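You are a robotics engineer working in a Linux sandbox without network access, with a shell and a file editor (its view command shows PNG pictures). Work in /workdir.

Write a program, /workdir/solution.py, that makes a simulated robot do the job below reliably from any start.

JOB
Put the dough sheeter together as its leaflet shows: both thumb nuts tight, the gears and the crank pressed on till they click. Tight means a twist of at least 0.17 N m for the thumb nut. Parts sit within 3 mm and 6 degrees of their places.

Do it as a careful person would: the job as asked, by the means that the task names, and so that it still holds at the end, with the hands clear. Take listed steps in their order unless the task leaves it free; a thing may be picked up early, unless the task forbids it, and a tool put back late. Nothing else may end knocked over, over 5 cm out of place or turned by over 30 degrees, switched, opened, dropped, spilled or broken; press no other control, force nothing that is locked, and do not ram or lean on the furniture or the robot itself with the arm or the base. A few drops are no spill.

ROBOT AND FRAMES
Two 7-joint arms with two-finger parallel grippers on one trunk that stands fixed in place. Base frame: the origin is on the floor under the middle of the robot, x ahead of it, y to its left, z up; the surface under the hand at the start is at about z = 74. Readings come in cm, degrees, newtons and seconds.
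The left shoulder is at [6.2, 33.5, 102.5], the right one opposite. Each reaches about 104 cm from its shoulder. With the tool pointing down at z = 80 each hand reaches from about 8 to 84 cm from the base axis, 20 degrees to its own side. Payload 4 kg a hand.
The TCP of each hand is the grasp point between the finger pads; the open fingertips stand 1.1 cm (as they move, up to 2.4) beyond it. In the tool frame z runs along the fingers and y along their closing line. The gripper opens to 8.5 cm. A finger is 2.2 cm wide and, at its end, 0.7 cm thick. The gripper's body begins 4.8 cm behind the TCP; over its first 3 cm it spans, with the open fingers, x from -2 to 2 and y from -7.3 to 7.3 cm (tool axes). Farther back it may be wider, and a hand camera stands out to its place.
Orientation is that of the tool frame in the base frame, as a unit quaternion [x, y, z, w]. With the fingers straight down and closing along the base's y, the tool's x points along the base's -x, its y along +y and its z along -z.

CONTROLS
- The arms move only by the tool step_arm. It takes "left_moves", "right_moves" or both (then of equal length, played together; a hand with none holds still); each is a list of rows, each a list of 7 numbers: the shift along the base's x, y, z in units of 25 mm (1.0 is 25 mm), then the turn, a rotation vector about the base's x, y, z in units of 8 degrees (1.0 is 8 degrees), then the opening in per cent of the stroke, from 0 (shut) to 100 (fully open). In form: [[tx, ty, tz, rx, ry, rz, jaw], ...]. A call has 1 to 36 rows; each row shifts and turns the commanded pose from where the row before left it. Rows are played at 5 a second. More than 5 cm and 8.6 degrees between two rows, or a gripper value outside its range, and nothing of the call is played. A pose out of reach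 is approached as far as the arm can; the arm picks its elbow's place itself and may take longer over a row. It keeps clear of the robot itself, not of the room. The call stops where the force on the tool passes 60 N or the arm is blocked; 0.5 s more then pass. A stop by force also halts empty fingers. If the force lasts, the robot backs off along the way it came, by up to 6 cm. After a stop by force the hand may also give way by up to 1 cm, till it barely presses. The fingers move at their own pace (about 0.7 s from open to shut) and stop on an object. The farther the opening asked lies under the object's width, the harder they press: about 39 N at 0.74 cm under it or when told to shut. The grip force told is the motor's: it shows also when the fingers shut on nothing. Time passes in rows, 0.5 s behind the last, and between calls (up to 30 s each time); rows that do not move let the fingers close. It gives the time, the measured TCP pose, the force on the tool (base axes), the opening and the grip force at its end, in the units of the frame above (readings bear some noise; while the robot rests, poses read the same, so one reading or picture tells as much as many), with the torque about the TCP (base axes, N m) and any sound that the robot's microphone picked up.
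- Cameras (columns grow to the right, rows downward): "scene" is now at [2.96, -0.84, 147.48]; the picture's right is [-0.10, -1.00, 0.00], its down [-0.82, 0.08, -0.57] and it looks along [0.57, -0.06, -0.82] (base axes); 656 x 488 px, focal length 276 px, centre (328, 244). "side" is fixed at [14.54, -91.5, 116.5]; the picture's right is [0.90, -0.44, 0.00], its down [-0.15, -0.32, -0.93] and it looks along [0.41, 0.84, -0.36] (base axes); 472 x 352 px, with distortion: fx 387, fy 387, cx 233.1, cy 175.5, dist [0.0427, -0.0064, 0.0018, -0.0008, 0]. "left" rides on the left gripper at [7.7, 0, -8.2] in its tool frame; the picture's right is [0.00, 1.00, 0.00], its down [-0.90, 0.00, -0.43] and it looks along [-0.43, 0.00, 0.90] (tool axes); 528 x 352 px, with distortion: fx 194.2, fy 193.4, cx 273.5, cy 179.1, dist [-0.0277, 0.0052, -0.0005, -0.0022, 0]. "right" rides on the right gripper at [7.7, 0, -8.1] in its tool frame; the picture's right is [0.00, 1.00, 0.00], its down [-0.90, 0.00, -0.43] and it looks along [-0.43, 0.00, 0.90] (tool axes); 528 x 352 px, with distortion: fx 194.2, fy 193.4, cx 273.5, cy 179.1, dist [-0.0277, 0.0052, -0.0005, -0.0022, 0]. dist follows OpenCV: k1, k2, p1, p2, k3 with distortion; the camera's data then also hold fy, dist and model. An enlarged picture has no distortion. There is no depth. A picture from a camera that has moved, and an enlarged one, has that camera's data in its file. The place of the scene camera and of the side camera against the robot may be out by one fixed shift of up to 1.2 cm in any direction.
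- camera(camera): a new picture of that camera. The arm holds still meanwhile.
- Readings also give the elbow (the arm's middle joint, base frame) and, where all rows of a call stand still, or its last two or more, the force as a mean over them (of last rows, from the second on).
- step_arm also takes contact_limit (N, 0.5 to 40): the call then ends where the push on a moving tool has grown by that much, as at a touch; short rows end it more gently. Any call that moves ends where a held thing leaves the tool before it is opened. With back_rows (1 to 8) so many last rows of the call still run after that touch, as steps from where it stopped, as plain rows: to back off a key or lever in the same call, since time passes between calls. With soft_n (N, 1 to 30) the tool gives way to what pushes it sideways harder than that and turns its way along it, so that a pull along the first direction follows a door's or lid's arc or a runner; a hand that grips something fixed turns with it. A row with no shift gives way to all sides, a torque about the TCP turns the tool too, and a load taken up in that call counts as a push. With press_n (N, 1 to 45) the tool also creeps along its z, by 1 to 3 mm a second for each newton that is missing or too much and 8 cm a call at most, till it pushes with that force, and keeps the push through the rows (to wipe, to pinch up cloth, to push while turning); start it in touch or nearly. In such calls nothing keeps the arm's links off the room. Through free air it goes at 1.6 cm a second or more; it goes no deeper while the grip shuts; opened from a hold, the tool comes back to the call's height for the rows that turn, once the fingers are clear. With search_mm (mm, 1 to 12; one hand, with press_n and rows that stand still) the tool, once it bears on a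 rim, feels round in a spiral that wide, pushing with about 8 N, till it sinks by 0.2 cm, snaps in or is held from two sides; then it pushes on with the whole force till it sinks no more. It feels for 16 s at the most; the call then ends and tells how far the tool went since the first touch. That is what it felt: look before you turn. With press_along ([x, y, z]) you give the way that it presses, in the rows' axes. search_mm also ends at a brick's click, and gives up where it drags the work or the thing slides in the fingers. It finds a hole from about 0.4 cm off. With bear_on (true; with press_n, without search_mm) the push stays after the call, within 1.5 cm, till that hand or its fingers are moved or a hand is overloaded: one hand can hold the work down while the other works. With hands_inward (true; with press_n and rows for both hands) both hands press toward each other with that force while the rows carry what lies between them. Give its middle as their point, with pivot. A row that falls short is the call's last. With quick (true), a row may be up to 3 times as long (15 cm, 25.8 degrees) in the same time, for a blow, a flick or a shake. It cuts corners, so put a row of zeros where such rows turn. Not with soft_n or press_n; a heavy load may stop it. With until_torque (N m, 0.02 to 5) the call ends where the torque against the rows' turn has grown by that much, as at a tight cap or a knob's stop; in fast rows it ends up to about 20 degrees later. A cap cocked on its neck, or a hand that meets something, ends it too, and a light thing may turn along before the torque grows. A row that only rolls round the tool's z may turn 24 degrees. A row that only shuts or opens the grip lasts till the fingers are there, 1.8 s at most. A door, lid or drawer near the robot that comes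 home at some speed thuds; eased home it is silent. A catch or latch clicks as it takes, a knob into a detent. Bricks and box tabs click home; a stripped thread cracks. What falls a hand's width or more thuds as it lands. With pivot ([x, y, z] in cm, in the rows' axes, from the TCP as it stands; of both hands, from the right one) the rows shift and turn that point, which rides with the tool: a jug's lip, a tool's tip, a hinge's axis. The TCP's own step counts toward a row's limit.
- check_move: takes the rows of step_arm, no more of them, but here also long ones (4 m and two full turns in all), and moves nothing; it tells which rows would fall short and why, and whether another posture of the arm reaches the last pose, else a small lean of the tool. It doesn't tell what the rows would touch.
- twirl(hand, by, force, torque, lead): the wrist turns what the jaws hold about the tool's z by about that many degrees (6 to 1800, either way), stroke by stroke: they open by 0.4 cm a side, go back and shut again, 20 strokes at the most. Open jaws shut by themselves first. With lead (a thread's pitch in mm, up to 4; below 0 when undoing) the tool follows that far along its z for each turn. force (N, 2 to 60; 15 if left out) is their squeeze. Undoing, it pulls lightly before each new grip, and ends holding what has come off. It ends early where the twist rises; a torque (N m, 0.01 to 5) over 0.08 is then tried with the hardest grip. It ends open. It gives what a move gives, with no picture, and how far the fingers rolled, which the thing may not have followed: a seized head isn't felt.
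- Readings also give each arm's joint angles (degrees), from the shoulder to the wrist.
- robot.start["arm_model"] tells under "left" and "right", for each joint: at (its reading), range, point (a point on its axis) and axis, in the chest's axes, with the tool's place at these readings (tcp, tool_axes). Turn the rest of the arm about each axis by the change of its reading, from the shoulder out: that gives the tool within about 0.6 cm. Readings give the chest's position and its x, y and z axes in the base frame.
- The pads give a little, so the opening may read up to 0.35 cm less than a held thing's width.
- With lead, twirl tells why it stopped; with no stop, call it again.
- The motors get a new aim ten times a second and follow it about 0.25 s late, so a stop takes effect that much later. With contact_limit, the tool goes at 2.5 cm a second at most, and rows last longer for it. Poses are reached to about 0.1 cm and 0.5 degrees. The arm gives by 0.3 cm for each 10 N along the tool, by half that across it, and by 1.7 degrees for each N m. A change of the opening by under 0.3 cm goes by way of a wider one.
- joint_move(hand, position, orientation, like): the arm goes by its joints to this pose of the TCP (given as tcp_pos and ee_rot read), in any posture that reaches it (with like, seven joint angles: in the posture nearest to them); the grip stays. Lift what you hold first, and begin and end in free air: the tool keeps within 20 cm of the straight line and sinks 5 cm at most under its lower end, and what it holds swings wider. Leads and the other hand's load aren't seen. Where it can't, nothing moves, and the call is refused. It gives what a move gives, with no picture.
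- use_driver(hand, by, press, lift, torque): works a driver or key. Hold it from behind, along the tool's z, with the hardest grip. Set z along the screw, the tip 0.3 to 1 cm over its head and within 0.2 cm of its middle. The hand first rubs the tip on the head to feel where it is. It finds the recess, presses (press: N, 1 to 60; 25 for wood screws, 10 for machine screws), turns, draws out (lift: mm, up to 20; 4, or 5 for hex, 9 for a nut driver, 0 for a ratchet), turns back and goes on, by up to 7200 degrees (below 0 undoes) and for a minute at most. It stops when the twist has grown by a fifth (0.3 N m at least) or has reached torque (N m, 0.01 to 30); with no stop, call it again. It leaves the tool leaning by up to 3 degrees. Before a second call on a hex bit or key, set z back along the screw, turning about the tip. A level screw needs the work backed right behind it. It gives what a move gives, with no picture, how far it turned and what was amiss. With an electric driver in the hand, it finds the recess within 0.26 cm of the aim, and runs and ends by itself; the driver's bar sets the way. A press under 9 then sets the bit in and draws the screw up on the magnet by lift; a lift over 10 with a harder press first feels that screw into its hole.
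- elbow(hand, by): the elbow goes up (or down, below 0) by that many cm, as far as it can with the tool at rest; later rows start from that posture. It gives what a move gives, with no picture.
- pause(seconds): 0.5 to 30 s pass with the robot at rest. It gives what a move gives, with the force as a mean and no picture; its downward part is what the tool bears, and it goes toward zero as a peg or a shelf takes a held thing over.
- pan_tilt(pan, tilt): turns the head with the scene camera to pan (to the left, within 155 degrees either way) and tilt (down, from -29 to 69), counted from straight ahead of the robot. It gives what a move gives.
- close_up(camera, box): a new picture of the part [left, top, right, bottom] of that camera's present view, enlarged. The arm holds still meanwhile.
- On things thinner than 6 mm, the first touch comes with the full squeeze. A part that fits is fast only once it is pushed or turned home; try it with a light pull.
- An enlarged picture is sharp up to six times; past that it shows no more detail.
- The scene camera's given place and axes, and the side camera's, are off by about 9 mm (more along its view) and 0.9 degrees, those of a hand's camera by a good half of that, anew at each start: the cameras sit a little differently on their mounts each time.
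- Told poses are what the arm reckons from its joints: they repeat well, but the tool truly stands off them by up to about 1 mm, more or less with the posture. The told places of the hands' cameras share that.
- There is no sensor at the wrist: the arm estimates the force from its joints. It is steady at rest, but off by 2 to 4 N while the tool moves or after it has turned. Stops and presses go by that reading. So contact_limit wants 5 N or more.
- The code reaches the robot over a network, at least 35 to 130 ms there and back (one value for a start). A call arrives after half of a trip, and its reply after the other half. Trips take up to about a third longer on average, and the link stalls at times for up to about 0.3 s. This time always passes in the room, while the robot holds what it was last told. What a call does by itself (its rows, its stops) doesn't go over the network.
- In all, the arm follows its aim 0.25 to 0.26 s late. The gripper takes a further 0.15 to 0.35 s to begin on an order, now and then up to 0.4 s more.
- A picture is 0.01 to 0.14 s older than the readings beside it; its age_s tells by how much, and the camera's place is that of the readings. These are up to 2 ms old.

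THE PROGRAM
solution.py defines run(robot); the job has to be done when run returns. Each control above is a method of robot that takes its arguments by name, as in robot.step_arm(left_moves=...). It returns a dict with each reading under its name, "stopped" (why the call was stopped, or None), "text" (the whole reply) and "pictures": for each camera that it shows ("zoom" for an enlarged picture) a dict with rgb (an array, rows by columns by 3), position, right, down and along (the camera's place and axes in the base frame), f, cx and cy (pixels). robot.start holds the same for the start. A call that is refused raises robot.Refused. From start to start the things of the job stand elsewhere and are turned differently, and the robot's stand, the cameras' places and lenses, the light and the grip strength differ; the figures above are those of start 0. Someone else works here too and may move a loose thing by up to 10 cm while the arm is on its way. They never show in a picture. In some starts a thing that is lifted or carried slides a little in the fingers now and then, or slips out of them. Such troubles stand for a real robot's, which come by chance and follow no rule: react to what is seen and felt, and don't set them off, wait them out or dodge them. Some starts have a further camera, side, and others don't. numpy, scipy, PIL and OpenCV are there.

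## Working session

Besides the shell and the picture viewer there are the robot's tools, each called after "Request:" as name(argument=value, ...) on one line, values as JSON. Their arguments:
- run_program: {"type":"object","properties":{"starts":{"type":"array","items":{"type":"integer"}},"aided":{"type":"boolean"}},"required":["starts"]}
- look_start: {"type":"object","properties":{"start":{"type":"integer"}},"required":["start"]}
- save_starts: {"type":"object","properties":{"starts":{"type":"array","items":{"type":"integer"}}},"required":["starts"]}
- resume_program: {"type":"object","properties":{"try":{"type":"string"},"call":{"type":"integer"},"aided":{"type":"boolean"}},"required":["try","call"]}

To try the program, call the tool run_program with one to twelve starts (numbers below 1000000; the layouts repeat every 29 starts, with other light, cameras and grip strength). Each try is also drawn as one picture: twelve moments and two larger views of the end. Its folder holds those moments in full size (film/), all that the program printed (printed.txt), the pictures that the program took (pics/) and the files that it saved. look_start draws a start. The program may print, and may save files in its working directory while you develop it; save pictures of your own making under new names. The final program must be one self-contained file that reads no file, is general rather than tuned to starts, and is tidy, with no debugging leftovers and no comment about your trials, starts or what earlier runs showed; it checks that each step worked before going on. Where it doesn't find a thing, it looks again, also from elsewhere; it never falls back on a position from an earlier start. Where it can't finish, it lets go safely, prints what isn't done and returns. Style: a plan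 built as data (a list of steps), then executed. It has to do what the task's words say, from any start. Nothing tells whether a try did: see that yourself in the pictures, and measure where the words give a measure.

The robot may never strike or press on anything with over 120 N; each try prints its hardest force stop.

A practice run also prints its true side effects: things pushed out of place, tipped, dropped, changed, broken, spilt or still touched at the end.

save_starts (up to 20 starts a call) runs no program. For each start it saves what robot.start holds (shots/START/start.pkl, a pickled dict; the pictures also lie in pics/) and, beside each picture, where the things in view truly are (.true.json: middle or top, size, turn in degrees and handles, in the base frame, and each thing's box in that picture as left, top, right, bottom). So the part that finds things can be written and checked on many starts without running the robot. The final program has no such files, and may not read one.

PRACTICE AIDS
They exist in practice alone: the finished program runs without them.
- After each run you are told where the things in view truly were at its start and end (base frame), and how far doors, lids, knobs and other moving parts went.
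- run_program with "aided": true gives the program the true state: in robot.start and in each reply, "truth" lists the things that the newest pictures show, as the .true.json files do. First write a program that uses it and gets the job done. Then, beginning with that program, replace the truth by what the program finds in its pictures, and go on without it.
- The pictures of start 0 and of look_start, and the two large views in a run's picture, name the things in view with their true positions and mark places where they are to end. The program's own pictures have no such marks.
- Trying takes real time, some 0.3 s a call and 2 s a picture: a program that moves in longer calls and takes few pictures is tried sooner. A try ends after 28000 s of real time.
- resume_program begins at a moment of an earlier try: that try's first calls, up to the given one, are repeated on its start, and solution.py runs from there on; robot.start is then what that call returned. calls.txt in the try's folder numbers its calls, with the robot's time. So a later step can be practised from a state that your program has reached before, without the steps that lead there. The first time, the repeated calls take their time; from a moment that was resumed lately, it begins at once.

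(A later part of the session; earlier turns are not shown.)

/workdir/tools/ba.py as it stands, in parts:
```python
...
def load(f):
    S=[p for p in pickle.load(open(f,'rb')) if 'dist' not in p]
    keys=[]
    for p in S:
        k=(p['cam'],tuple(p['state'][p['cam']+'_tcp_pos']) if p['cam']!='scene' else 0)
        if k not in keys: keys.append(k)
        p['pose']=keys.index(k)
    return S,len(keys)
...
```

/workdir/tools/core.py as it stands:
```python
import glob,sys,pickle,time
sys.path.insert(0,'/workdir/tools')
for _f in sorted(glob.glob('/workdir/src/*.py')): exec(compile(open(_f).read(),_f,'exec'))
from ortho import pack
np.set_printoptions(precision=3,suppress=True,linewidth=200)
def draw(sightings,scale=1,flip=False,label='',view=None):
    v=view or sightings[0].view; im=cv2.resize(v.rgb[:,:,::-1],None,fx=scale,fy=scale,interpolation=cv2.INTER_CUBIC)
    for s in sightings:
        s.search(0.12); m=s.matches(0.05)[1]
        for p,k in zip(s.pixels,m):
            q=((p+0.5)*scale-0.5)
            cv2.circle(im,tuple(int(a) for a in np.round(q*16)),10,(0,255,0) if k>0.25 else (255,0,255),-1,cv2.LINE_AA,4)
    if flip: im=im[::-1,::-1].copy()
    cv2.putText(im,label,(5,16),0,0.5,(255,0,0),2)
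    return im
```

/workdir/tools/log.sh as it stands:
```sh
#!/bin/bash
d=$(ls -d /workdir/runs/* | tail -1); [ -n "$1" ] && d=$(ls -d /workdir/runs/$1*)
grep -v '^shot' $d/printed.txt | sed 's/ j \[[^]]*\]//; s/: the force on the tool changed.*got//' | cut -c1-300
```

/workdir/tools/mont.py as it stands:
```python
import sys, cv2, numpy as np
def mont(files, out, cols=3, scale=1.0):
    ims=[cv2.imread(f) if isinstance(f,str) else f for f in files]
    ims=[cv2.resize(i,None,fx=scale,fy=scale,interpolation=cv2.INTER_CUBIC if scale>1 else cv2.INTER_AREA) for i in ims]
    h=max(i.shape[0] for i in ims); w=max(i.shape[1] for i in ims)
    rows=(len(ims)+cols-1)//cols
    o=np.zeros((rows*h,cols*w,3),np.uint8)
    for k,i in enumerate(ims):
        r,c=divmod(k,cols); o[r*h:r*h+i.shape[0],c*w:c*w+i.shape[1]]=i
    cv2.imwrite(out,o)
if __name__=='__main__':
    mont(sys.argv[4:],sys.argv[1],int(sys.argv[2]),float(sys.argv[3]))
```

View /workdir/view/a.png

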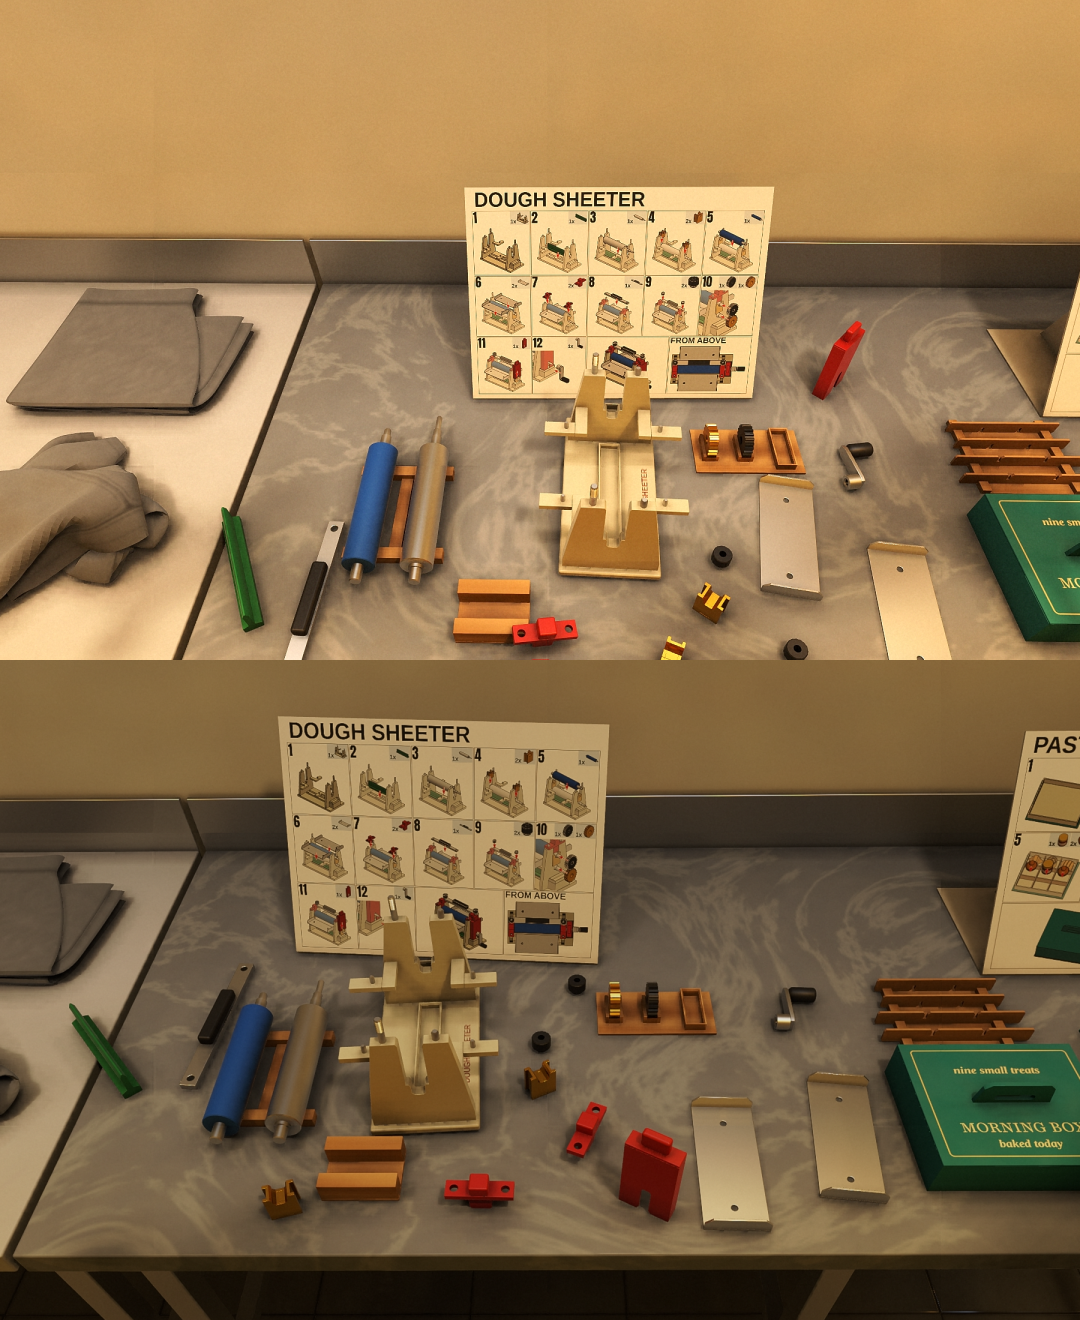

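```bash
cd /workdir && python3 - <<'E'
import pickle
s=pickle.load(open('shots/9/start.pkl','rb'))
for k,v in s.items():
    if k=='pictures':
        for c,p in v.items(): print(c,{a:(b.shape if a=='rgb' else b) for a,b in p.items()})
    elif k=='text': print(len(v))
    else: print(k,str(v)[:600])
sh=pickle.load(open('runs/010_start9/shots.pkl','rb'))
for p in sh[:3]: print({a:(b.shape if a=='rgb' else b) for a,b in p.items() if a!='state'})
print([ (p['cam'],p['tag'],round(p['f'])) for p in sh])
E
cat tools/pfit.py; head -30 runs/015_start9/printed.txt; cat runs/015_start9/calls.txt
```

```text
stopped None
717
time 0.0
left_tcp_pos [45.65, 5.55, 101.38]
left_ee_rot [-0.001, 1.0, 0.0, 0.0]
left_wrist_force [0.0, 0.0, 0.0]
left_torque [0.0, 0.0, 0.0]
left_grip_width 8.53
left_gripper_force 0.1
left_joint angles [27.8, 25.7, -10.5, 79.7, 4.7, 75.0, 141.4]
left_elbow [22.31, 25.01, 140.39]
right_tcp_pos [46.83, -27.53, 106.76]
right_ee_rot [-0.001, 1.0, 0.0, 0.0]
right_wrist_force [0.0, 0.0, 0.0]
right_torque [0.0, 0.0, 0.0]
right_grip_width 8.53
right_gripper_force 0.1
right_joint angles [-39.0, 33.7, -80.2, 84.6, 33.2, 89.1, 140.1]
right_elbow [23.08, -48.22, 137.8]
chest position [0.0, -0.0, 102.49]
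chest axes [[1.0, 0.0004, 0.0], [-0.0004, 1.0, 0.0], [0.0, 0.0, 1.0]]
head pan, tilt [-5.0, 59.6]
scene {'position': array([  2.33,  -0.69, 146.85]), 'right': array([-0.0868, -0.9962,  0.    ]), 'down': array([-0.8591,  0.0749, -0.5063]), 'along': array([ 0.5044, -0.044 , -0.8623]), 'f': 319.2, 'cx': 328.0, 'cy': 244.0, 'age_s': 0.036, 'rgb': (488, 656, 3)}
right {'position': array([ 39.21, -27.63, 114.84]), 'right': array([-0.0013,  1.    ,  0.    ]), 'down': array([0.9024, 0.0011, 0.431 ]), 'along': array([ 4.310e-01,  5.000e-04, -9.024e-01]), 'f': 194.2, 'cx': 273.5, 'cy': 179.1, 'fy': 193.4, 'dist': array([-0.0277,  0.0052, -0.0005, -0.0022,  0.    ]), 'model': 'radial', 'age_s': 0.031, 'rgb': (352, 528, 3)}
left {'position': array([ 38.01,   5.63, 109.48]), 'right': array([-7.e-04,  1.e+00, -3.e-04]), 'down': array([9.022e-01, 8.000e-04, 4.313e-01]), 'along': array([ 4.313e-01,  1.000e-04, -9.022e-01]), 'f': 194.2, 'cx': 273.5, 'cy': 179.1, 'fy': 193.4, 'dist': array([-0.0277,  0.0052, -0.0005, -0.0022,  0.    ]), 'model': 'radial', 'age_s': 0.035, 'rgb': (352, 528, 3)}
side {'position': array([ 24.86, -95.74, 114.38]), 'right': array([ 0.9849, -0.1731,  0.    ]), 'down': array([-0.0563, -0.3203, -0.9456]), 'along': array([ 0.1637,  0.9314, -0.3252]), 'f': 411.2, 'cx': 233.1, 'cy': 175.5, 'fy': 411.1, 'dist': array([ 0.0427, -0.0064,  0.0018, -0.0008,  0.    ]), 'model': 'radial', 'age_s': 0.052, 'rgb': (352, 472, 3)}
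arm_model {'left': {'at': [27.82, 25.72, -10.55, 79.72, 4.72, 74.96, 141.4], 'range': [[-175.0, 175.0], [-126.0, 126.0], [-175.0, 175.0], [2.0, 145.0], [-175.0, 175.0], [-117.0, 117.0], [-175.0, 175.0]], 'point': [[6.0, 33.0, -12.84], [6.25, 33.48, 0.0], [14.62, 29.78, 18.95], [22.31, 25.01, 37.96], [37.67, 11.96, 32.61], [45.66, 5.56, 29.86], [45.65, 5.55, 13.12]], 'axis': [[0.0, 0.0, -1.0], [0.4667, 0.8844, 0.0], [0.3839, -0.2026, 0.9009], [0.6047, 0.7925, -0.0795], [0.7552, -0.6021, -0.2591], [0.6235, 0.7819, 0.0001], [0.0004, -0.0002, -1.0]], 'slides': [False, False, False, False, False, False, Fals
{'position': array([ 30.25, -11.07, 108.19]), 'right': array([-0.9663, -0.2574,  0.0037]), 'down': array([-0.2311,  0.8738,  0.4279]), 'along': array([-0.1134,  0.4126, -0.9039]), 'f': 194.2, 'cx': 273.5, 'cy': 179.1, 'fy': 193.4, 'dist': array([-0.0277,  0.0052, -0.0005, -0.0022,  0.    ]), 'model': 'radial', 'age_s': 0.034, 'rgb': (352, 528, 3), 'cam': 'right', 'tag': 'held'}
{'position': array([ 30.25, -11.07, 108.18]), 'right': array([-0.9663, -0.2574,  0.0038]), 'down': array([-0.2311,  0.8739,  0.4278]), 'along': array([-0.1134,  0.4125, -0.9039]), 'f': 378.5, 'cx': 262.1, 'cy': 50.8, 'age_s': 0.024, 'rgb': (354, 528, 3), 'cam': 'right', 'tag': ''}
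{'position': array([ 35.12,  -4.63, 103.74]), 'right': array([0.1563, 0.9877, 0.0014]), 'down': array([ 0.8917, -0.1418,  0.4298]), 'along': array([ 0.4246, -0.0659, -0.9029]), 'f': 194.2, 'cx': 273.5, 'cy': 179.1, 'fy': 193.4, 'dist': array([-0.0277,  0.0052, -0.0005, -0.0022,  0.    ]), 'model': 'radial', 'age_s': 0.026, 'rgb': (352, 528, 3), 'cam': 'right', 'tag': 'hover'}
[('right', 'held', 194), ('right', '', 378), ('right', 'hover', 194), ('right', 'seat', 194), ('right', 'held', 194), ('right', '', 378), ('right', 'hover', 194), ('right', 'seat', 194), ('left', 'held', 194), ('left', '', 378), ('left', 'hover', 194), ('left', 'seat', 194), ('right', 'held', 194), ('right', '', 378), ('right', '', 378), ('right', '', 378), ('right', '', 378), ('right', '', 378), ('right', '', 378), ('right', 'held', 194), ('right', '', 378), ('right', '', 378), ('right', '', 378), ('right', '', 378), ('right', '', 378), ('right', '', 378), ('scene', '', 1277)]
from core import *
from scipy.spatial import cKDTree
a=np.radians(25.5); CR=np.c_[[0,1,0],[-np.cos(a),0,-np.sin(a)],[-np.sin(a),0,np.cos(a)]]
def mounts9():
    try: return {h:Belief(m,[.3]*3+[.3]*3) for h,m in pickle.load(open('/workdir/data/mounts9.pkl','rb')).items()}
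    except FileNotFoundError: pass
    return {'left':Belief(pose(CR@[-0.429,-3.458,-10.726],CR)@turn([-0.459,-0.127,-0.475]),[.3]*3+[.3]*3),'right':Belief(pose(CR@[-0.343,-3.816,-11.564],CR)@turn([0.028,-0.302,-0.111]),[.3]*3+[.3]*3)}
def views(f,M):
    V=[];car={}
    for p in pickle.load(open(f,'rb')):
        h=p['cam']
        if h=='scene' or 'dist' in p: V.append(None); continue
        C=Rotation.from_matrix(np.c_[p['right'],p['down'],p['along']]).as_matrix()
        k=(h,tuple(p['state'][h+'_tcp_pos']))
        c=car.setdefault(k,Belief(pose(k[1],C@CR.T),[.04]*3+[.02]*3))
        v=View(p,c,M[h]); v.tag=p['tag']; v.state=p['state']; v.cam=h; V.append(v)
    return V,list(car.values())
def asp(v): return dict(rgb=v.rgb,O=v.pose[:3,3],C=v.pose[:3,:3],K=np.r_[v.focal,v.centre])
def verts(m): return np.vstack(list(m['solids'])+[r for r,n in m.get('rims',[])])
def pfit(model,P,V,beliefs,others=[],screens=[],reaches=(0.5,0.3,0.2,0.12,0.1,0.08),sp=0.3,fixed=(),chains=None):
    P=dict(P); P0=dict(P); names=[k for k in P if k not in fixed]
    for reach in reaches:
        m=model(**P); sh=Shape(**m); V0=verts(m)
        # which vertices carry each edge point
        E=[];off=0
        for s in m['solids']:
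            t=cKDTree(s)
            E+=[(off+t.query(e[0])[1],off+t.query(e[1])[1]) for e in Shape.hull_edges(ConvexHull(s))]; off+=len(s)
        for r,n in m.get('rims',[]): E+=[(off+i,off+(i-1)%len(r)) for i in range(len(r))]; off+=len(r)
        L=[]
        for i,j in E:
            n=max(1,round(np.linalg.norm(V0[j]-V0[i])/m.get('spacing',0.25))); L+=[(i,j,(k+.5)/n) for k in range(n)]
        L=np.array(L); f=lambda W,L:W[L[:,0].astype(int)]*(1-L[:,2:])+W[L[:,1].astype(int)]*L[:,2:]
        L=L[cKDTree(f(V0,L)).query(sh.points)[1]]
        D=[f(verts(model(**{**P,k:P[k]+0.01})),L)-sh.points for k in names]
        S=[Sighting(v,sh,[b],screens) for v in V if v for b in beliefs] if chains is None else [Sighting(v,sh,c,screens) for v,c in chains]
        for s in S: s.search(reach)
        S=[s for s in S if len(s.points)>5]
        B=beliefs+others
        fr=[(b,k) for b in B for k in np.flatnonzero(b.spread)]; spr=np.r_[[b.spread[k] for b,k in fr],[sp]*len(names)]
        J=[np.zeros((len(s.points),len(spr))) for s in S]
        for c,(b,k) in enumerate(fr):
            kept,b.pose=b.pose,b.pose@nudge(np.eye(6)[k]*.01)
            for s,j in zip(S,J):
                if b in (s.view.carrier,s.view.mount,*s.chain): j[:,c]=s.moved()/.01
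            b.pose=kept
        for c,d in enumerate(D):
            for s,j in zip(S,J):
                kept=s.points; s.points=kept+d[s.which]; j[:,len(fr)+c]=s.moved()/.01; s.points=kept
        for blur in np.geomspace(.7,.25,6)*reach:
            st=np.r_[np.concatenate([difference(b.prior,b.pose)[b.spread>0] for b in B]),[P[k]-P0[k] for k in names]]
            A=np.diag(spr**-2.); g=-st/spr**2
            for s,j in zip(S,J):
                mi,me=s.matches(blur); w=me*s.lengths/(.25+((.01+.3*blur)*s.scale)**2); A+=j.T@(j*w[:,None]); g+=j.T@(w*mi)
            x=np.linalg.solve(A,g); it=iter(x)
            for b in B: b.pose=b.pose@nudge([next(it) if s else 0 for s in b.spread])
            dx=list(it)
            if names:
                for k,d in zip(names,dx): P[k]+=d
                dd=sum(d*k/.01 for d,k in zip(D,dx))
                for s in S: s.points=s.points+dd[s.which]
    sd=np.sqrt(np.diag(np.linalg.inv(A)))[len(fr):]
    print(model.__name__,', '.join(f"{k}={P[k]:.3f}"+('?' if e>0.03 else '') for k,e in zip(names,sd)))
    for b in beliefs: print('  pose',b.pose[:3,3],Rotation.from_matrix(b.pose[:3,:3]).as_euler('ZYX',degrees=True))
    print('  share',sum(s.matches(.05)[1]@s.lengths for s in S)/sum(s.lengths.sum() for s in S))
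    sh=Shape(**model(**P))
    for s in S: s.shape=sh
    return P,S
def tri(obs,scale=1,flip=True):
    A=np.zeros((3,3));g=np.zeros(3)
    for v,x,y in obs:
        u=(np.array([x,y])+.5)/scale-.5
        if flip: u=v.size-1-u
        d=unit(v.pose[:3,:3]@np.r_[(u-v.centre)/v.focal,1]); Q=np.eye(3)-np.outer(d,d); A+=Q; g+=Q@v.pose[:3,3]
    return np.linalg.solve(A,g)
def defaults(f):
    import inspect
    return {k:float(v.default) for k,v in inspect.signature(f).parameters.items()}
jmove left [ 0.02 -0.01  0.03] [-48.573   7.91    0.     97.232  -0.005  74.853 -41.428] [-45.6, 7.8, 3.5, 97.3, -0.6, 75.0, -40.7] None 12.1 dt 8.9
jmove right [0.05 0.03 0.04] [-48.579   7.89    0.     97.269   0.003  74.849 -41.414] [-49.8, 8.0, -1.6, 97.1, 0.4, 75.0, -42.0] None 22.1 dt 8.5
1797995182.1526203 1797995211.7093778
1 1.2 s step_arm
2 2.2 s step_arm
3 12.1 s joint_move
4 22.1 s joint_move
5 23.3 s pan_tilt
6 23.4 s camera
7 23.5 s close_up
8 23.6 s close_up
9 23.7 s close_up
10 23.8 s close_up
11 23.9 s close_up
12 24.0 s close_up
13 24.1 s close_up
14 24.2 s close_up
15 24.3 s close_up
16 24.4 s close_up
17 24.5 s close_up
18 24.6 s close_up
```

```bash
cd /workdir && for r in 011 012 013 014; do echo == $r; tools/log.sh $r | cut -c1-220 | head -40; done | head -120
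```

```text
== 011
jmove right [-0.001  0.001  0.025] [ 34.234  25.139   0.     83.922   0.005  70.946 136.532] [34.2, 25.1, 0.1, 84.0, -0.1, 70.9, 136.6] None 824.1 dt 6.2
move right [45.24 -6.13 96.38] err [-0.031 -0.019  0.015] [ 0.114 -0.009 -0.049] F [0.0, 0.4, 1.0] w 3.38  t 825.4 dt 0.9
move right [45.3  -6.09 93.37] err [0.029 0.021 0.005] [-0.466 -0.077  0.065] F [-1.3, 0.4, 0.0] w 3.38  t 826.8 dt 0.7
{'stopped': 'the twist at the wrist rose to the torque asked for', 'time': 839.1, 'right_tcp_pos': [45.3, -6.13, 93.37], 'right_ee_rot': [0.248, 0.969, -0.003, 0.0], 'right_wrist_force': [-0.6, 0.0, -1.2], 'right_mean fo
   TRUE thumb nut [45.3, -6.1, 91.0] [ 9.784  2.726 17.   ] -51.0 0 [90.1, 92.0] {}
   TRUE thumb nut [48.4, 13.2, 91.0] [-9.763  2.687 17.   ] -167.0 0 [90.1, 92.0] {}
move right [45.26 -6.15 99.36] err [-0.04 -0.02 -0.01] [0. 0. 0.] F [-1.3, 0.1, -2.4] w 3.46  t 840.1 dt 0.8
jmove right [0.031 0.016 0.035] [ 47.342  48.067   0.     42.467   0.007  89.472 123.426] [47.0, 48.3, -1.1, 41.9, 0.9, 89.9, 123.1] None 842.9 dt 1.5
move right [48.44 13.23 93.35] err [ 0.021 -0.004 -0.015] [-0.114  0.009  0.065] F [-1.4, 0.5, 0.0] w 3.46  t 844.9 dt 1.3
 grip 0 2.2 40.6 [0.3, 0.7, -0.6] [-0.13, -0.13, -0.03] [48.47, 13.22, 93.3] None None
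{'stopped': 'stopped in row 2 (right hand): the torque grew by the amount asked; the commanded pose is now the measured one', 'time': 847.5, 'right_tcp_pos': [48.47, 13.21, 93.3], 'right_ee_rot': [0.169, 0.986, 0.003, 0.
   TRUE thumb nut [45.3, -6.1, 91.0] [ 9.784  2.726 17.   ] -51.0 0 [90.1, 92.0] {}
   TRUE thumb nut [48.4, 13.2, 91.0] [-9.763  2.687 17.   ] -177.0 0 [90.1, 92.0] {}
[0.01, -0.02, 0.15] 112.5 None
[-0.01, -0.02, 0.15] 111.6 None
[0.06, 0.08, 0.17] 110.8 None
[-0.01, -0.2, 0.23] 109.9 None
[0.25, -0.23, 0.21] 109.0 None
[0.03, 0.08, 0.22] 107.9 None
[0.01, 0.07, 0.22] 107.1 None
[-0.05, 0.05, 0.19] 106.3 None
   TRUE sheeter frame [44.0, 2.8, 82.9] [1.208 0.014 8.9  ] -99.0 0 [74.0, 91.8] {}
   TRUE thumb nut [45.3, -6.1, 91.0] [ 9.784  2.726 17.   ] -51.0 0 [90.1, 92.0] {}
   TRUE thumb nut [48.4, 13.2, 91.0] [-9.763  2.687 17.   ] 176.0 0 [90.1, 92.0] {}
 grip 3.4 3.46 0.1 [0.2, -1.0, 0.8] [0.11, -0.13, 0.04] [48.45, 13.17, 93.25] None None
[0.11, -0.11, 0.04] 105.9 None
[0.09, -0.12, 0.03] 105.9 None
[0.09, -0.12, 0.02] 105.9 None
[0.08, -0.12, 0.03] 105.9 None
move right [48.4  13.16 99.35] err [-0.05 -0.01  0.09] [ 0.084 -0.138 -0.   ] F [0.1, -0.8, -1.0] w 3.46  t 869.6 dt 0.6
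jmove right [-0.01   0.021  0.004] [ -0.932  32.077   0.     83.918 -32.582  68.152 -75.539] [-0.6, 32.1, 0.3, 83.6, -32.4, 68.5, -75.7] None 879.5 dt 5.0
move right [ 56.62 -18.26  83.54] err [ 0.01  -0.039 -0.036] [ 0.254 -0.214 -0.141] F [0.2, 0.8, -0.5] w 5.65  t 880.9 dt 0.8
move right [ 56.62 -18.22  77.7 ] err [0.01  0.001 0.124] [ 0.176 -0.136 -0.12 ] F [0.2, 0.1, 0.4] w 5.65  t 882.6 dt 1.2
 grip 0 4.21 40.5 [-1.8, -0.1, 1.0] [-0.11, 0.09, 0.08] [56.53, -18.24, 77.68] None None
move right [ 56.69 -18.18  80.61] err [0.08  0.041 0.034] [ 0.176 -0.063  0.235] F [-0.3, 0.1, -3.1] w 4.21  t 886.2 dt 1.0
move right [ 56.58 -18.24  97.58] err [-0.03  -0.019  0.004] [-0.513  0.042 -0.156] F [0.4, -1.3, -3.1] w 4.21  t 887.6 dt 1.1
jmove right [-0.031  0.024  0.004] [  8.104  11.007   0.    115.567 -38.185  50.533 -83.257] [7.6, 11.0, -0.8, 115.4, -37.8, 50.5, -83.8] None 889.9 dt 1.8
move right [ 41.38 -13.    82.29] err [-0.051 -0.096  0.014] [-0.065  0.121  0.034] F [-0.1, 2.0, -0.5] w 4.21  t 891.3 dt 1.1
   TRUE brass gear [41.5, -12.3, 81.1] [16.514 -0.029  7.1  ] 176.0 90 [78.8, 83.4] {}
move right [ 41.86 -10.44  82.27] err [ 0.028 -0.003 -0.006] [-0.174 -0.263 -0.072] F [0.3, -2.4, -2.3] w 4.21  t 894.8 dt 2.8
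== 012
jmove right [-0.02  -0.029  0.036] [ -1.486  32.119   0.     83.947 -32.521  68.36  -75.046] [-0.7, 31.9, 1.2, 84.1, -32.9, 68.4, -74.7] None 816.6 dt 4.0
move right [ 56.65 -18.68  83.45] err [ 0.04   0.031 -0.074] [ 0.333  0.219 -0.193] F [0.0, 0.5, -1.0] w 5.65  t 818.0 dt 1.5
move right [ 56.53 -18.76  77.55] err [-0.08  -0.049  0.026] [ 0.254  0.141 -0.214] F [-0.8, 0.5, -0.1] w 5.65  t 819.8 dt 1.9
 grip 0 4.21 39.9 [-0.6, -0.2, -0.5] [-0.15, -0.08, 0.02] [56.49, -18.74, 77.52] None None
move right [ 56.59 -18.63  97.52] err [-0.02   0.081 -0.004] [-0.257  0.057  0.099] F [-0.6, 1.6, -3.2] w 4.21  t 823.1 dt 2.9
jmove right [-0.042  0.038 -0.004] [  7.297  10.878   0.    115.854 -38.201  50.81  -82.471] [7.4, 10.8, 0.0, 115.9, -38.2, 50.8, -82.4] None 825.5 dt 4.2
move right [ 41.38 -13.47  82.26] err [ 0.028 -0.082  0.036] [ 0.046  0.254 -0.183] F [-0.8, 0.8, -1.8] w 4.21  t 826.8 dt 2.6
   TRUE brass gear [41.6, -12.3, 81.2] [16.498  0.07   7.2  ] 172.0 90 [78.9, 83.5] {}
move right [ 41.87 -10.22  82.21] err [ 0.004  0.009 -0.014] [-0.059  0.193  0.388] F [-1.3, -1.0, -2.7] w 4.21  t 829.8 dt 4.1
[13.292 -0.008  7.184] {'stopped': None}
move right [41.96 -9.43 82.21] err [-0.051 -0.089 -0.014] [-0.102 -0.347 -0.091] F [0.3, 0.6, -2.5] w 4.21  t 831.0 dt 2.3
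[12.497 -0.027  7.185] {'stopped': None}
move right [42.08 -8.91 82.22] err [ 0.021  0.135 -0.004] [-0.061  0.163 -0.122] F [-0.6, 0.2, -2.0] w 4.21  t 832.0 dt 2.5
[11.965 -0.001  7.194] {'stopped': None}
move right [42.06 -8.96 82.23] err [-0.031 -0.113  0.006] [-0.061  0.163 -0.122] F [-0.4, 0.1, -3.4] w 4.21  t 832.8 dt 2.0
[12.018 -0.013  7.204] {'stopped': None}
move right [42.08 -8.68 82.19] err [-0.043 -0.03  -0.034] [ 0.157 -0.311  0.007] F [-1.5, -2.2, -3.3] w 4.21  t 833.8 dt 2.9
[11.733 -0.033  7.17 ] {'stopped': None, 'heard': 'snap'}
move right [42.09 -8.68 82.19] err [-0.065 -0.228 -0.034] [ 0.036  0.39  -0.057] F [-3.4, -7.2, -2.0] w 4.21  t 834.5 dt 2.3
[11.736 -0.034  7.165] {'stopped': None}
move right [42.09 -8.66 82.21] err [-0.097 -0.405 -0.014] [-0.468  0.253 -0.025] F [-5.9, -14.0, -1.8] w 4.21  t 835.5 dt 2.8
[11.724 -0.034  7.176] {'stopped': None}
   TRUE sheeter frame [44.0, 2.8, 82.9] [1.208 0.014 8.9  ] -99.0 0 [74.0, 91.8] {}
   TRUE steel roller [43.9, 2.0, 81.2] [2.014 0.044 7.2  ] 171.0 90 [78.9, 83.5] {}
   TRUE blue roller [44.0, 3.2, 85.5] [ 0.814 -0.05  11.5  ] 171.0 90 [83.2, 87.8] {}
   TRUE brass gear [42.4, -7.5, 81.2] [11.632  0.089  7.2  ] 171.0 90 [78.9, 83.5] {}
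move right [42.09 -8.67 82.2 ] err [-0.017  0.079 -0.024] [-0.077 -0.035 -0.007] F [-6.1, -12.1, -2.0] w 4.21  t 836.5 dt 2.0
[11.726 -0.028  7.174] {'stopped': None}
move right [42.09 -8.67 82.19] err [ 0.031  0.375 -0.034] [-0.005 -0.119 -0.027] F [-4.3, -6.0, -3.3] w 4.21  t 837.5 dt 2.3
[11.725 -0.027  7.166] {'stopped': None}
 grip 5.2 5.26 0.1 [-0.2, 0.2, 0.3] [-0.03, -0.03, -0.03] [42.09, -8.67, 82.2] None None
move right [ 41.75 -11.65  82.38] err [0.157 0.257 0.156] [ 0.569 -0.328  0.264] F [-0.3, 1.3, -0.2] w 5.26  t 840.3 dt 0.9
move right [ 41.62 -11.92  97.01] err [ 0.027 -0.013 -0.014] [ 0.004 -0.005  0.171] F [0.1, 1.8, -0.2] w 5.26  t 841.9 dt 1.7
   TRUE brass gear [42.4, -7.5, 81.2] [11.632  0.089  7.2  ] 171.0 90 [78.9, 83.4] {}
jmove right [ 0.     0.011 -0.074] [ -6.935  32.532   0.     83.206 -31.605  71.242 -70.805] [-6.4, 32.5, 0.9, 83.4, -32.3, 71.3, -70.2] None 844.2 dt 2.7
move right [ 56.6  -23.58  83.66] err [ 0.    -0.029  0.136] [ 0.176 -0.178  0.036] F [-0.1, 0.6, 1.2] w 5.65  t 845.6 dt 1.6
move right [ 56.58 -23.52  77.44] err [-0.02   0.031 -0.084] [-0.336  0.178 -0.036] F [-0.6, 0.7, 0.5] w 5.65  t 847.6 dt 1.4
 grip 0 4.21 40.8 [-3.1, 0.2, 0.3] [-0.11, 0.04, 0.0] [56.52, -23.52, 77.45] None None
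move right [ 56.65 -23.63  97.52] err [ 0.05  -0.079 -0.004] [-0.001 -0.229 -0.397] F [-0.4, 0.9, -1.0] w 4.21  t 851.1 dt 1.9
jmove right [-0.032  0.008  0.006] [  7.299   7.473   0.    110.89  -34.606  57.547 -88.603] [6.1, 7.5, -1.7, 110.7, -33.9, 57.4, -89.4] None 853.2 dt 2.5
== 013
jmove right [-0.037 -0.031  0.02 ] [ -6.802  29.618   0.     75.352   0.005  75.037 -76.041] [-6.3, 29.5, 1.2, 75.4, -0.9, 75.0, -75.5] None 816.8 dt 2.5
move right [ 57.13 -39.09  77.59] err [ 0.303 -0.161  0.856] [-1.643 -0.996 -0.417] F [-2.8, -1.7, 13.2] w 3.82  t 819.8 dt 1.4
 grip 0 1.73 40.3 [-3.2, -2.9, 15.2] [-0.49, -0.52, 0.14] [57.07, -39.1, 77.69] None None
move right [ 56.87 -38.92 100.03] err [0.043 0.009 0.03 ] [ 0.01  -0.162  0.23 ] F [-1.7, -1.6, -0.6] w 0.0  t 824.5 dt 1.6
jmove right [-0.01   0.027 -0.034] [  22.02    20.021    0.      92.699    0.006   67.28  -121.255] [22.7, 19.9, 0.7, 92.9, -0.1, 67.1, -121.3] None 827.7 dt 3.3
step (0, 0, 0) 1 [ 0.01   0.007 -0.054] [-0.1   -0.236 -0.005] 828.5 [-0.4, -1.9, 0.0]
step (0, 0, 0) 1 [ 0.01   0.007 -0.044] [-0.1   -0.236 -0.005] 829.3 [-0.4, -2.0, -0.1]
step (0, 0, 0) 1 [ 0.01   0.007 -0.044] [-0.1   -0.236 -0.005] 830.1 [-0.5, -1.8, -0.2]
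step (0, 0, -0.02) 1 [ 0.01   0.007 -0.024] [-0.1   -0.236 -0.005] 830.9 [-0.5, -1.7, -0.5]
step (0, 0, -0.02) 1 [ 0.01   0.007 -0.004] [-0.1   -0.236 -0.005] 831.6 [-0.5, -1.7, -0.4]
step (0, 0, -0.02) 1 [0.01  0.007 0.016] [-0.1   -0.236 -0.005] 832.4 [-0.5, -1.7, -0.4]
step (0, 0, -0.02) 1 [0.01  0.007 0.036] [-0.1   -0.236 -0.005] 833.2 [-0.5, -1.7, -0.4]
step (0, 0, -0.02) 1 [ 0.     0.027 -0.034] [-0.1   -0.236 -0.005] 834.0 [-0.7, -1.4, -0.5]
step (0, 0, -0.1) 1 [ 0.01   0.027 -0.014] [-0.1   -0.236 -0.005] 834.8 [-0.6, -1.4, -0.2]
step (0, 0, -0.1) 1 [-0.01   0.017 -0.034] [-0.1   -0.236 -0.005] 835.6 [-0.8, -1.7, 0.0]
step (0, 0, -0.1) 1 [-0.02   0.017  0.056] [-0.1   -0.236 -0.005] 836.4 [-1.0, -1.6, 0.0]
step (0, 0, -0.1) 1 [-0.01   0.027  0.066] [-0.1   -0.236 -0.005] 837.1 [-0.7, -1.3, -0.1]
step (0, 0, -0.1) 1 [0.02  0.027 0.016] [-0.1   -0.236 -0.005] 837.9 [-1.3, -1.2, 0.0]
step (0, 0, -0.3) 1 [ 0.02   0.017 -0.034] [-0.1   -0.236 -0.005] 838.7 [-2.0, -1.2, 0.1]
step (0, 0, -0.3) 1 [0.02  0.027 0.016] [-0.1   -0.236 -0.005] 839.5 [-1.9, -1.6, 0.4]
step (0, 0, -0.3) 1 [ 0.02   0.027 -0.014] [-0.1   -0.236 -0.005] 840.3 [-1.6, -1.1, -0.1]
step (0, 0, -0.3) 1 [-0.01   0.027 -0.044] [-0.1   -0.236 -0.005] 841.1 [-1.6, -1.1, 0.6]
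step (0, 0, -0.3) 1 [0.    0.037 0.006] [-0.1   -0.236 -0.005] 841.9 [-1.4, 0.1, 0.9]
step (0, 0, -1) 2 [-0.05  -0.023 -0.034] [-0.1   -0.236 -0.005] 842.8 [-0.8, -1.0, 0.2]
step (0, 0, 0) 2 [-0.05  -0.023 -0.004] [-0.1   -0.236 -0.005] 843.8 [-1.3, -1.3, 0.0]
step (0, 0, -1) 2 [-0.08  -0.013 -0.044] [-0.087 -0.074 -0.005] 844.8 [-1.5, -0.4, -0.1]
step (0, 0, 0) 2 [-0.03  -0.013  0.006] [-0.1   -0.236 -0.005] 845.8 [-1.3, -0.6, -0.4]
step (0, 0, -1) 2 [-0.03  -0.013 -0.024] [-0.1   -0.236 -0.005] 846.8 [-1.4, -0.9, -0.4]
step (0, 0, 0) 2 [-0.04  -0.013  0.016] [-0.1   -0.236 -0.005] 847.8 [-1.4, -0.7, -0.4]
step (0, 0, -1) 2 [ 0.01   0.007 -0.024] [-0.1   -0.236 -0.005] 848.8 [-1.5, -1.5, -0.3]
step (0, 0, 0) 2 [0.    0.007 0.016] [-0.1   -0.236 -0.005] 849.7 [-1.3, -1.6, -0.4]
step (0, 0, -1) 2 [ 0.02  -0.013 -0.004] [-0.1   -0.236 -0.005] 850.7 [-1.5, -1.0, -1.5]
step (0, 0, 0) 2 [ 0.02  -0.023 -0.014] [-0.1   -0.236 -0.005] 851.7 [-1.4, -0.8, -1.7]
move right [ 46.23 -16.56  82.93] err [ 0.03   0.037 -0.004] [-0.048  0.411 -0.092] F [-1.9, -1.7, 0.2] w 0.0  t 852.5 dt 0.9
   TRUE crank handle [54.1, -37.7, 75.0] [39.561 16.486  1.   ] 7.0 90 [74.0, 76.0] {}
move right [ 46.42 -15.19  82.94] err [-0.005  0.025  0.006] [-0.175 -0.148 -0.005] F [-0.5, 1.4, -0.7] w 0.0  t 854.3 dt 1.8
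[14.58  -0.003  7.18 ] {'stopped': None}
```

```bash
cd /workdir && grep -n -B1 twirl runs/010_start9/calls.txt; grep -n "fingers rolled" runs/01[01]_start9/printed.txt | python3 -c "
import sys,re
for l in sys.stdin:
    print(re.findall(r\"'(?:stopped|time|fingers rolled|strokes|right_torque|left_torque|right_joint angles)': (?:\[[^\]]*\]|[^,]*)\",l))
"; sed -n 5,12p runs/011_start9/printed.txt | cut -c1-900; ls runs/010_start9 runs/010_start9/pics | head -30; du -sh runs; df -h . | tail -1; cat tools/ortho.py | head -30
```

```text
178-178 447.4 s close_up
179:179 495.9 s twirl
--
181-181 496.1 s close_up
182:182 557.3 s twirl
--
184-184 557.5 s close_up
185:185 618.2 s twirl
--
201-201 646.5 s close_up
202:202 695.1 s twirl
--
204-204 695.3 s close_up
205:205 753.8 s twirl
--
207-207 754.0 s close_up
208:208 811.9 s twirl
[]
["'stopped': None", "'time': 495.9", "'right_torque': [-0.14, -0.29, 0.25]", "'right_joint angles': [44.1, 28.5, 14.5, 89.8, -7.2, 63.1, -37.4]", "'fingers rolled': 720.0", "'strokes': 5"]
[]
["'stopped': None", "'time': 557.3", "'right_torque': [-0.18, -0.14, 0.21]", "'right_joint angles': [50.9, 29.5, 24.2, 90.3, -11.6, 63.3, -33.4]", "'fingers rolled': 720.0", "'strokes': 6"]
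[]
["'stopped': None", "'time': 618.2", "'right_torque': [-0.14, -0.38, 0.15]", "'right_joint angles': [51.2, 30.1, 24.7, 89.6, -11.8, 64.1, -32.8]", "'fingers rolled': 720.0", "'strokes': 6"]
[]
["'stopped': None", "'time': 695.1", "'right_torque': [-0.4, -0.01, 0.2]", "'right_joint angles': [51.7, 49.7, 11.6, 49.7, -9.0, 82.1, -52.0]", "'fingers rolled': 720.0", "'strokes': 5"]
[]
["'stopped': None", "'time': 753.8", "'right_torque': [-0.55, -0.38, 0.11]", "'right_joint angles': [48.7, 50.4, 4.5, 48.5, -4.0, 82.6, -54.5]", "'fingers rolled': 720.0", "'strokes': 6"]
[]
["'stopped': None", "'time': 811.9", "'right_torque': [-0.47, -0.09, 0.16]", "'right_joint angles': [47.7, 50.4, 2.5, 49.0, -3.2, 82.0, -55.3]", "'fingers rolled': 720.0", "'strokes': 6"]
["'stopped': 'the twist at the wrist rose to the torque asked for'", "'time': 839.1", "'right_torque': [0.05, -0.22, 0.02]", "'right_joint angles': [37.1, 28.6, 4.3, 90.1, -2.1, 61.6, 118.9]", "'fingers rolled': 11.0", "'strokes': 2} 15.677093744277954\n"]
   TRUE thumb nut [45.3, -6.1, 91.0] [ 9.784  2.726 17.   ] -51.0 0 [90.1, 92.0] {}
   TRUE thumb nut [48.4, 13.2, 91.0] [-9.763  2.687 17.   ] -167.0 0 [90.1, 92.0] {}
move right [45.26 -6.15 99.36] err [-0.04 -0.02 -0.01] [0. 0. 0.] F [-1.3, 0.1, -2.4] w 3.46 j [36.7, 25.1, 3.7, 83.9, -1.4, 71.2, 118.3]  t 840.1 dt 0.8
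jmove right [0.031 0.016 0.035] [ 47.342  48.067   0.     42.467   0.007  89.472 123.426] [47.0, 48.3, -1.1, 41.9, 0.9, 89.9, 123.1] None 842.9 dt 1.5
move right [48.44 13.23 93.35] err [ 0.021 -0.004 -0.015] [-0.114  0.009  0.065] F [-1.4, 0.5, 0.0] w 3.46 j [46.7, 49.3, -1.8, 51.0, 1.4, 79.8, 122.7]  t 844.9 dt 1.3
 grip 0 2.2 40.6 [0.3, 0.7, -0.6] [-0.13, -0.13, -0.03] [48.47, 13.22, 93.3] None None
{'stopped': 'stopped in row 2 (right hand): the torque grew by the amount asked; the commanded pose is now the measured one', 'time': 847.5, 'right_tcp_pos': [48.47, 13.21, 93.3], 'right_ee_rot': [0.169, 0.986, 0.003, 0.0], 'right_wrist_force': [-1.0, -1.4, 0.1], 'right_torque': [0.13, -0.23, -0.15], 'right_grip_width': 2.2, 'right_gripper_force': 40.8, 'right_joint angles': [47.1, 49.0, -0.3, 51.8, 0.1, 79.0, 113.2], "right joints allow a turn about the tool's z of": [310.0, -70.0], 'stopped in row 2 (right hand)': 'the torque grew by the amount asked; the commanded pose is now the measured one'} 1.9902093410491943
   TRUE thumb nut [45.3, -6.1, 91.0] [ 9.784  2.726 17.   ] -51.0 0 [90.1, 92.0] {}
runs/010_start9:
calls.txt
film
film.png
pics
printed.txt
shots.pkl
solution.py

runs/010_start9/pics:
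150_right.json
150_right.png
151_zoom.json
151_zoom.png
155_right.json
155_right.png
157_right.json
157_right.png
167_right.json
167_right.png
168_zoom.json
168_zoom.png
172_right.json
172_right.png
174_right.json
174_right.png
178_scene.json
178_scene.png
185_left.json
185_left.png
1.1G	runs
/dev/vda        252G  3.8G   78G   5% /
import sys; sys.path.insert(0,'/workdir/tools')
from mont import *
import pickle
from scipy.spatial.transform import Rotation as Ro
def ortho(p,org,yaw,ax,val,ur,vr,ppc=50,grid=1.0):
    R=Ro.from_euler('z',yaw,degrees=True).as_matrix()
    a,b=[i for i in range(3) if i!='xyz'.index(ax)]
    u=np.arange(ur[0],ur[1],1/ppc); v=np.arange(vr[1],vr[0],-1/ppc)
    P=np.zeros((len(v),len(u),3)); P[...,a]=u[None]; P[...,b]=v[:,None]; P[...,'xyz'.index(ax)]=val
    c=(P@R.T+org-p['O'])@p['C']; m=(c[...,:2]/c[...,2:]*p['K'][0]+p['K'][1:]).astype(np.float32)
    im=cv2.remap(p['rgb'][:,:,::-1],m[...,0],m[...,1],cv2.INTER_CUBIC); o=im.copy()
    for g in np.arange(np.ceil(ur[0]/grid)*grid,ur[1],grid):
        x=int(round((g-ur[0])*ppc)); cv2.line(o,(x,0),(x,len(v)),(255,255,0),1)
    for g in np.arange(np.ceil(vr[0]/grid)*grid,vr[1],grid):
        y=int(round((vr[1]-g)*ppc)); cv2.line(o,(0,y),(len(u),y),(255,255,0),1)
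    im=cv2.addWeighted(im,0.65,o,0.35,0)
    for g in range(int(np.ceil(ur[0])),int(ur[1])+1): cv2.putText(im,str(g),(int((g-ur[0])*ppc)+1,len(v)-3),0,0.4,(255,0,0),1)
    for g in range(int(np.ceil(vr[0])),int(vr[1])+1): cv2.putText(im,str(g),(1,int((vr[1]-g)*ppc)-1),0,0.4,(255,0,0),1)
    cv2.putText(im,f'{ax}={val}',(25,14),0,0.5,(255,0,255),1)
    return im
def pack(ims,out,W=1600):
    rows=[];cur=[]
    for i in ims:
        if cur and sum(c.shape[1]+4 for c in cur)+i.shape[1]>W: rows.append(cur);cur=[]
        cur.append(i)
    rows.append(cur)
    o=np.zeros((sum(max(c.shape[0] for c in r)+4 for r in rows),max(sum(c.shape[1]+4 for c in r) for r in rows),3),np.uint8);y=0
    for r in rows:
        x=0
        for c in r: o[y:y+c.shape[0],x:x+c.shape[1]]=c; x+=c.shape[1]+4
```

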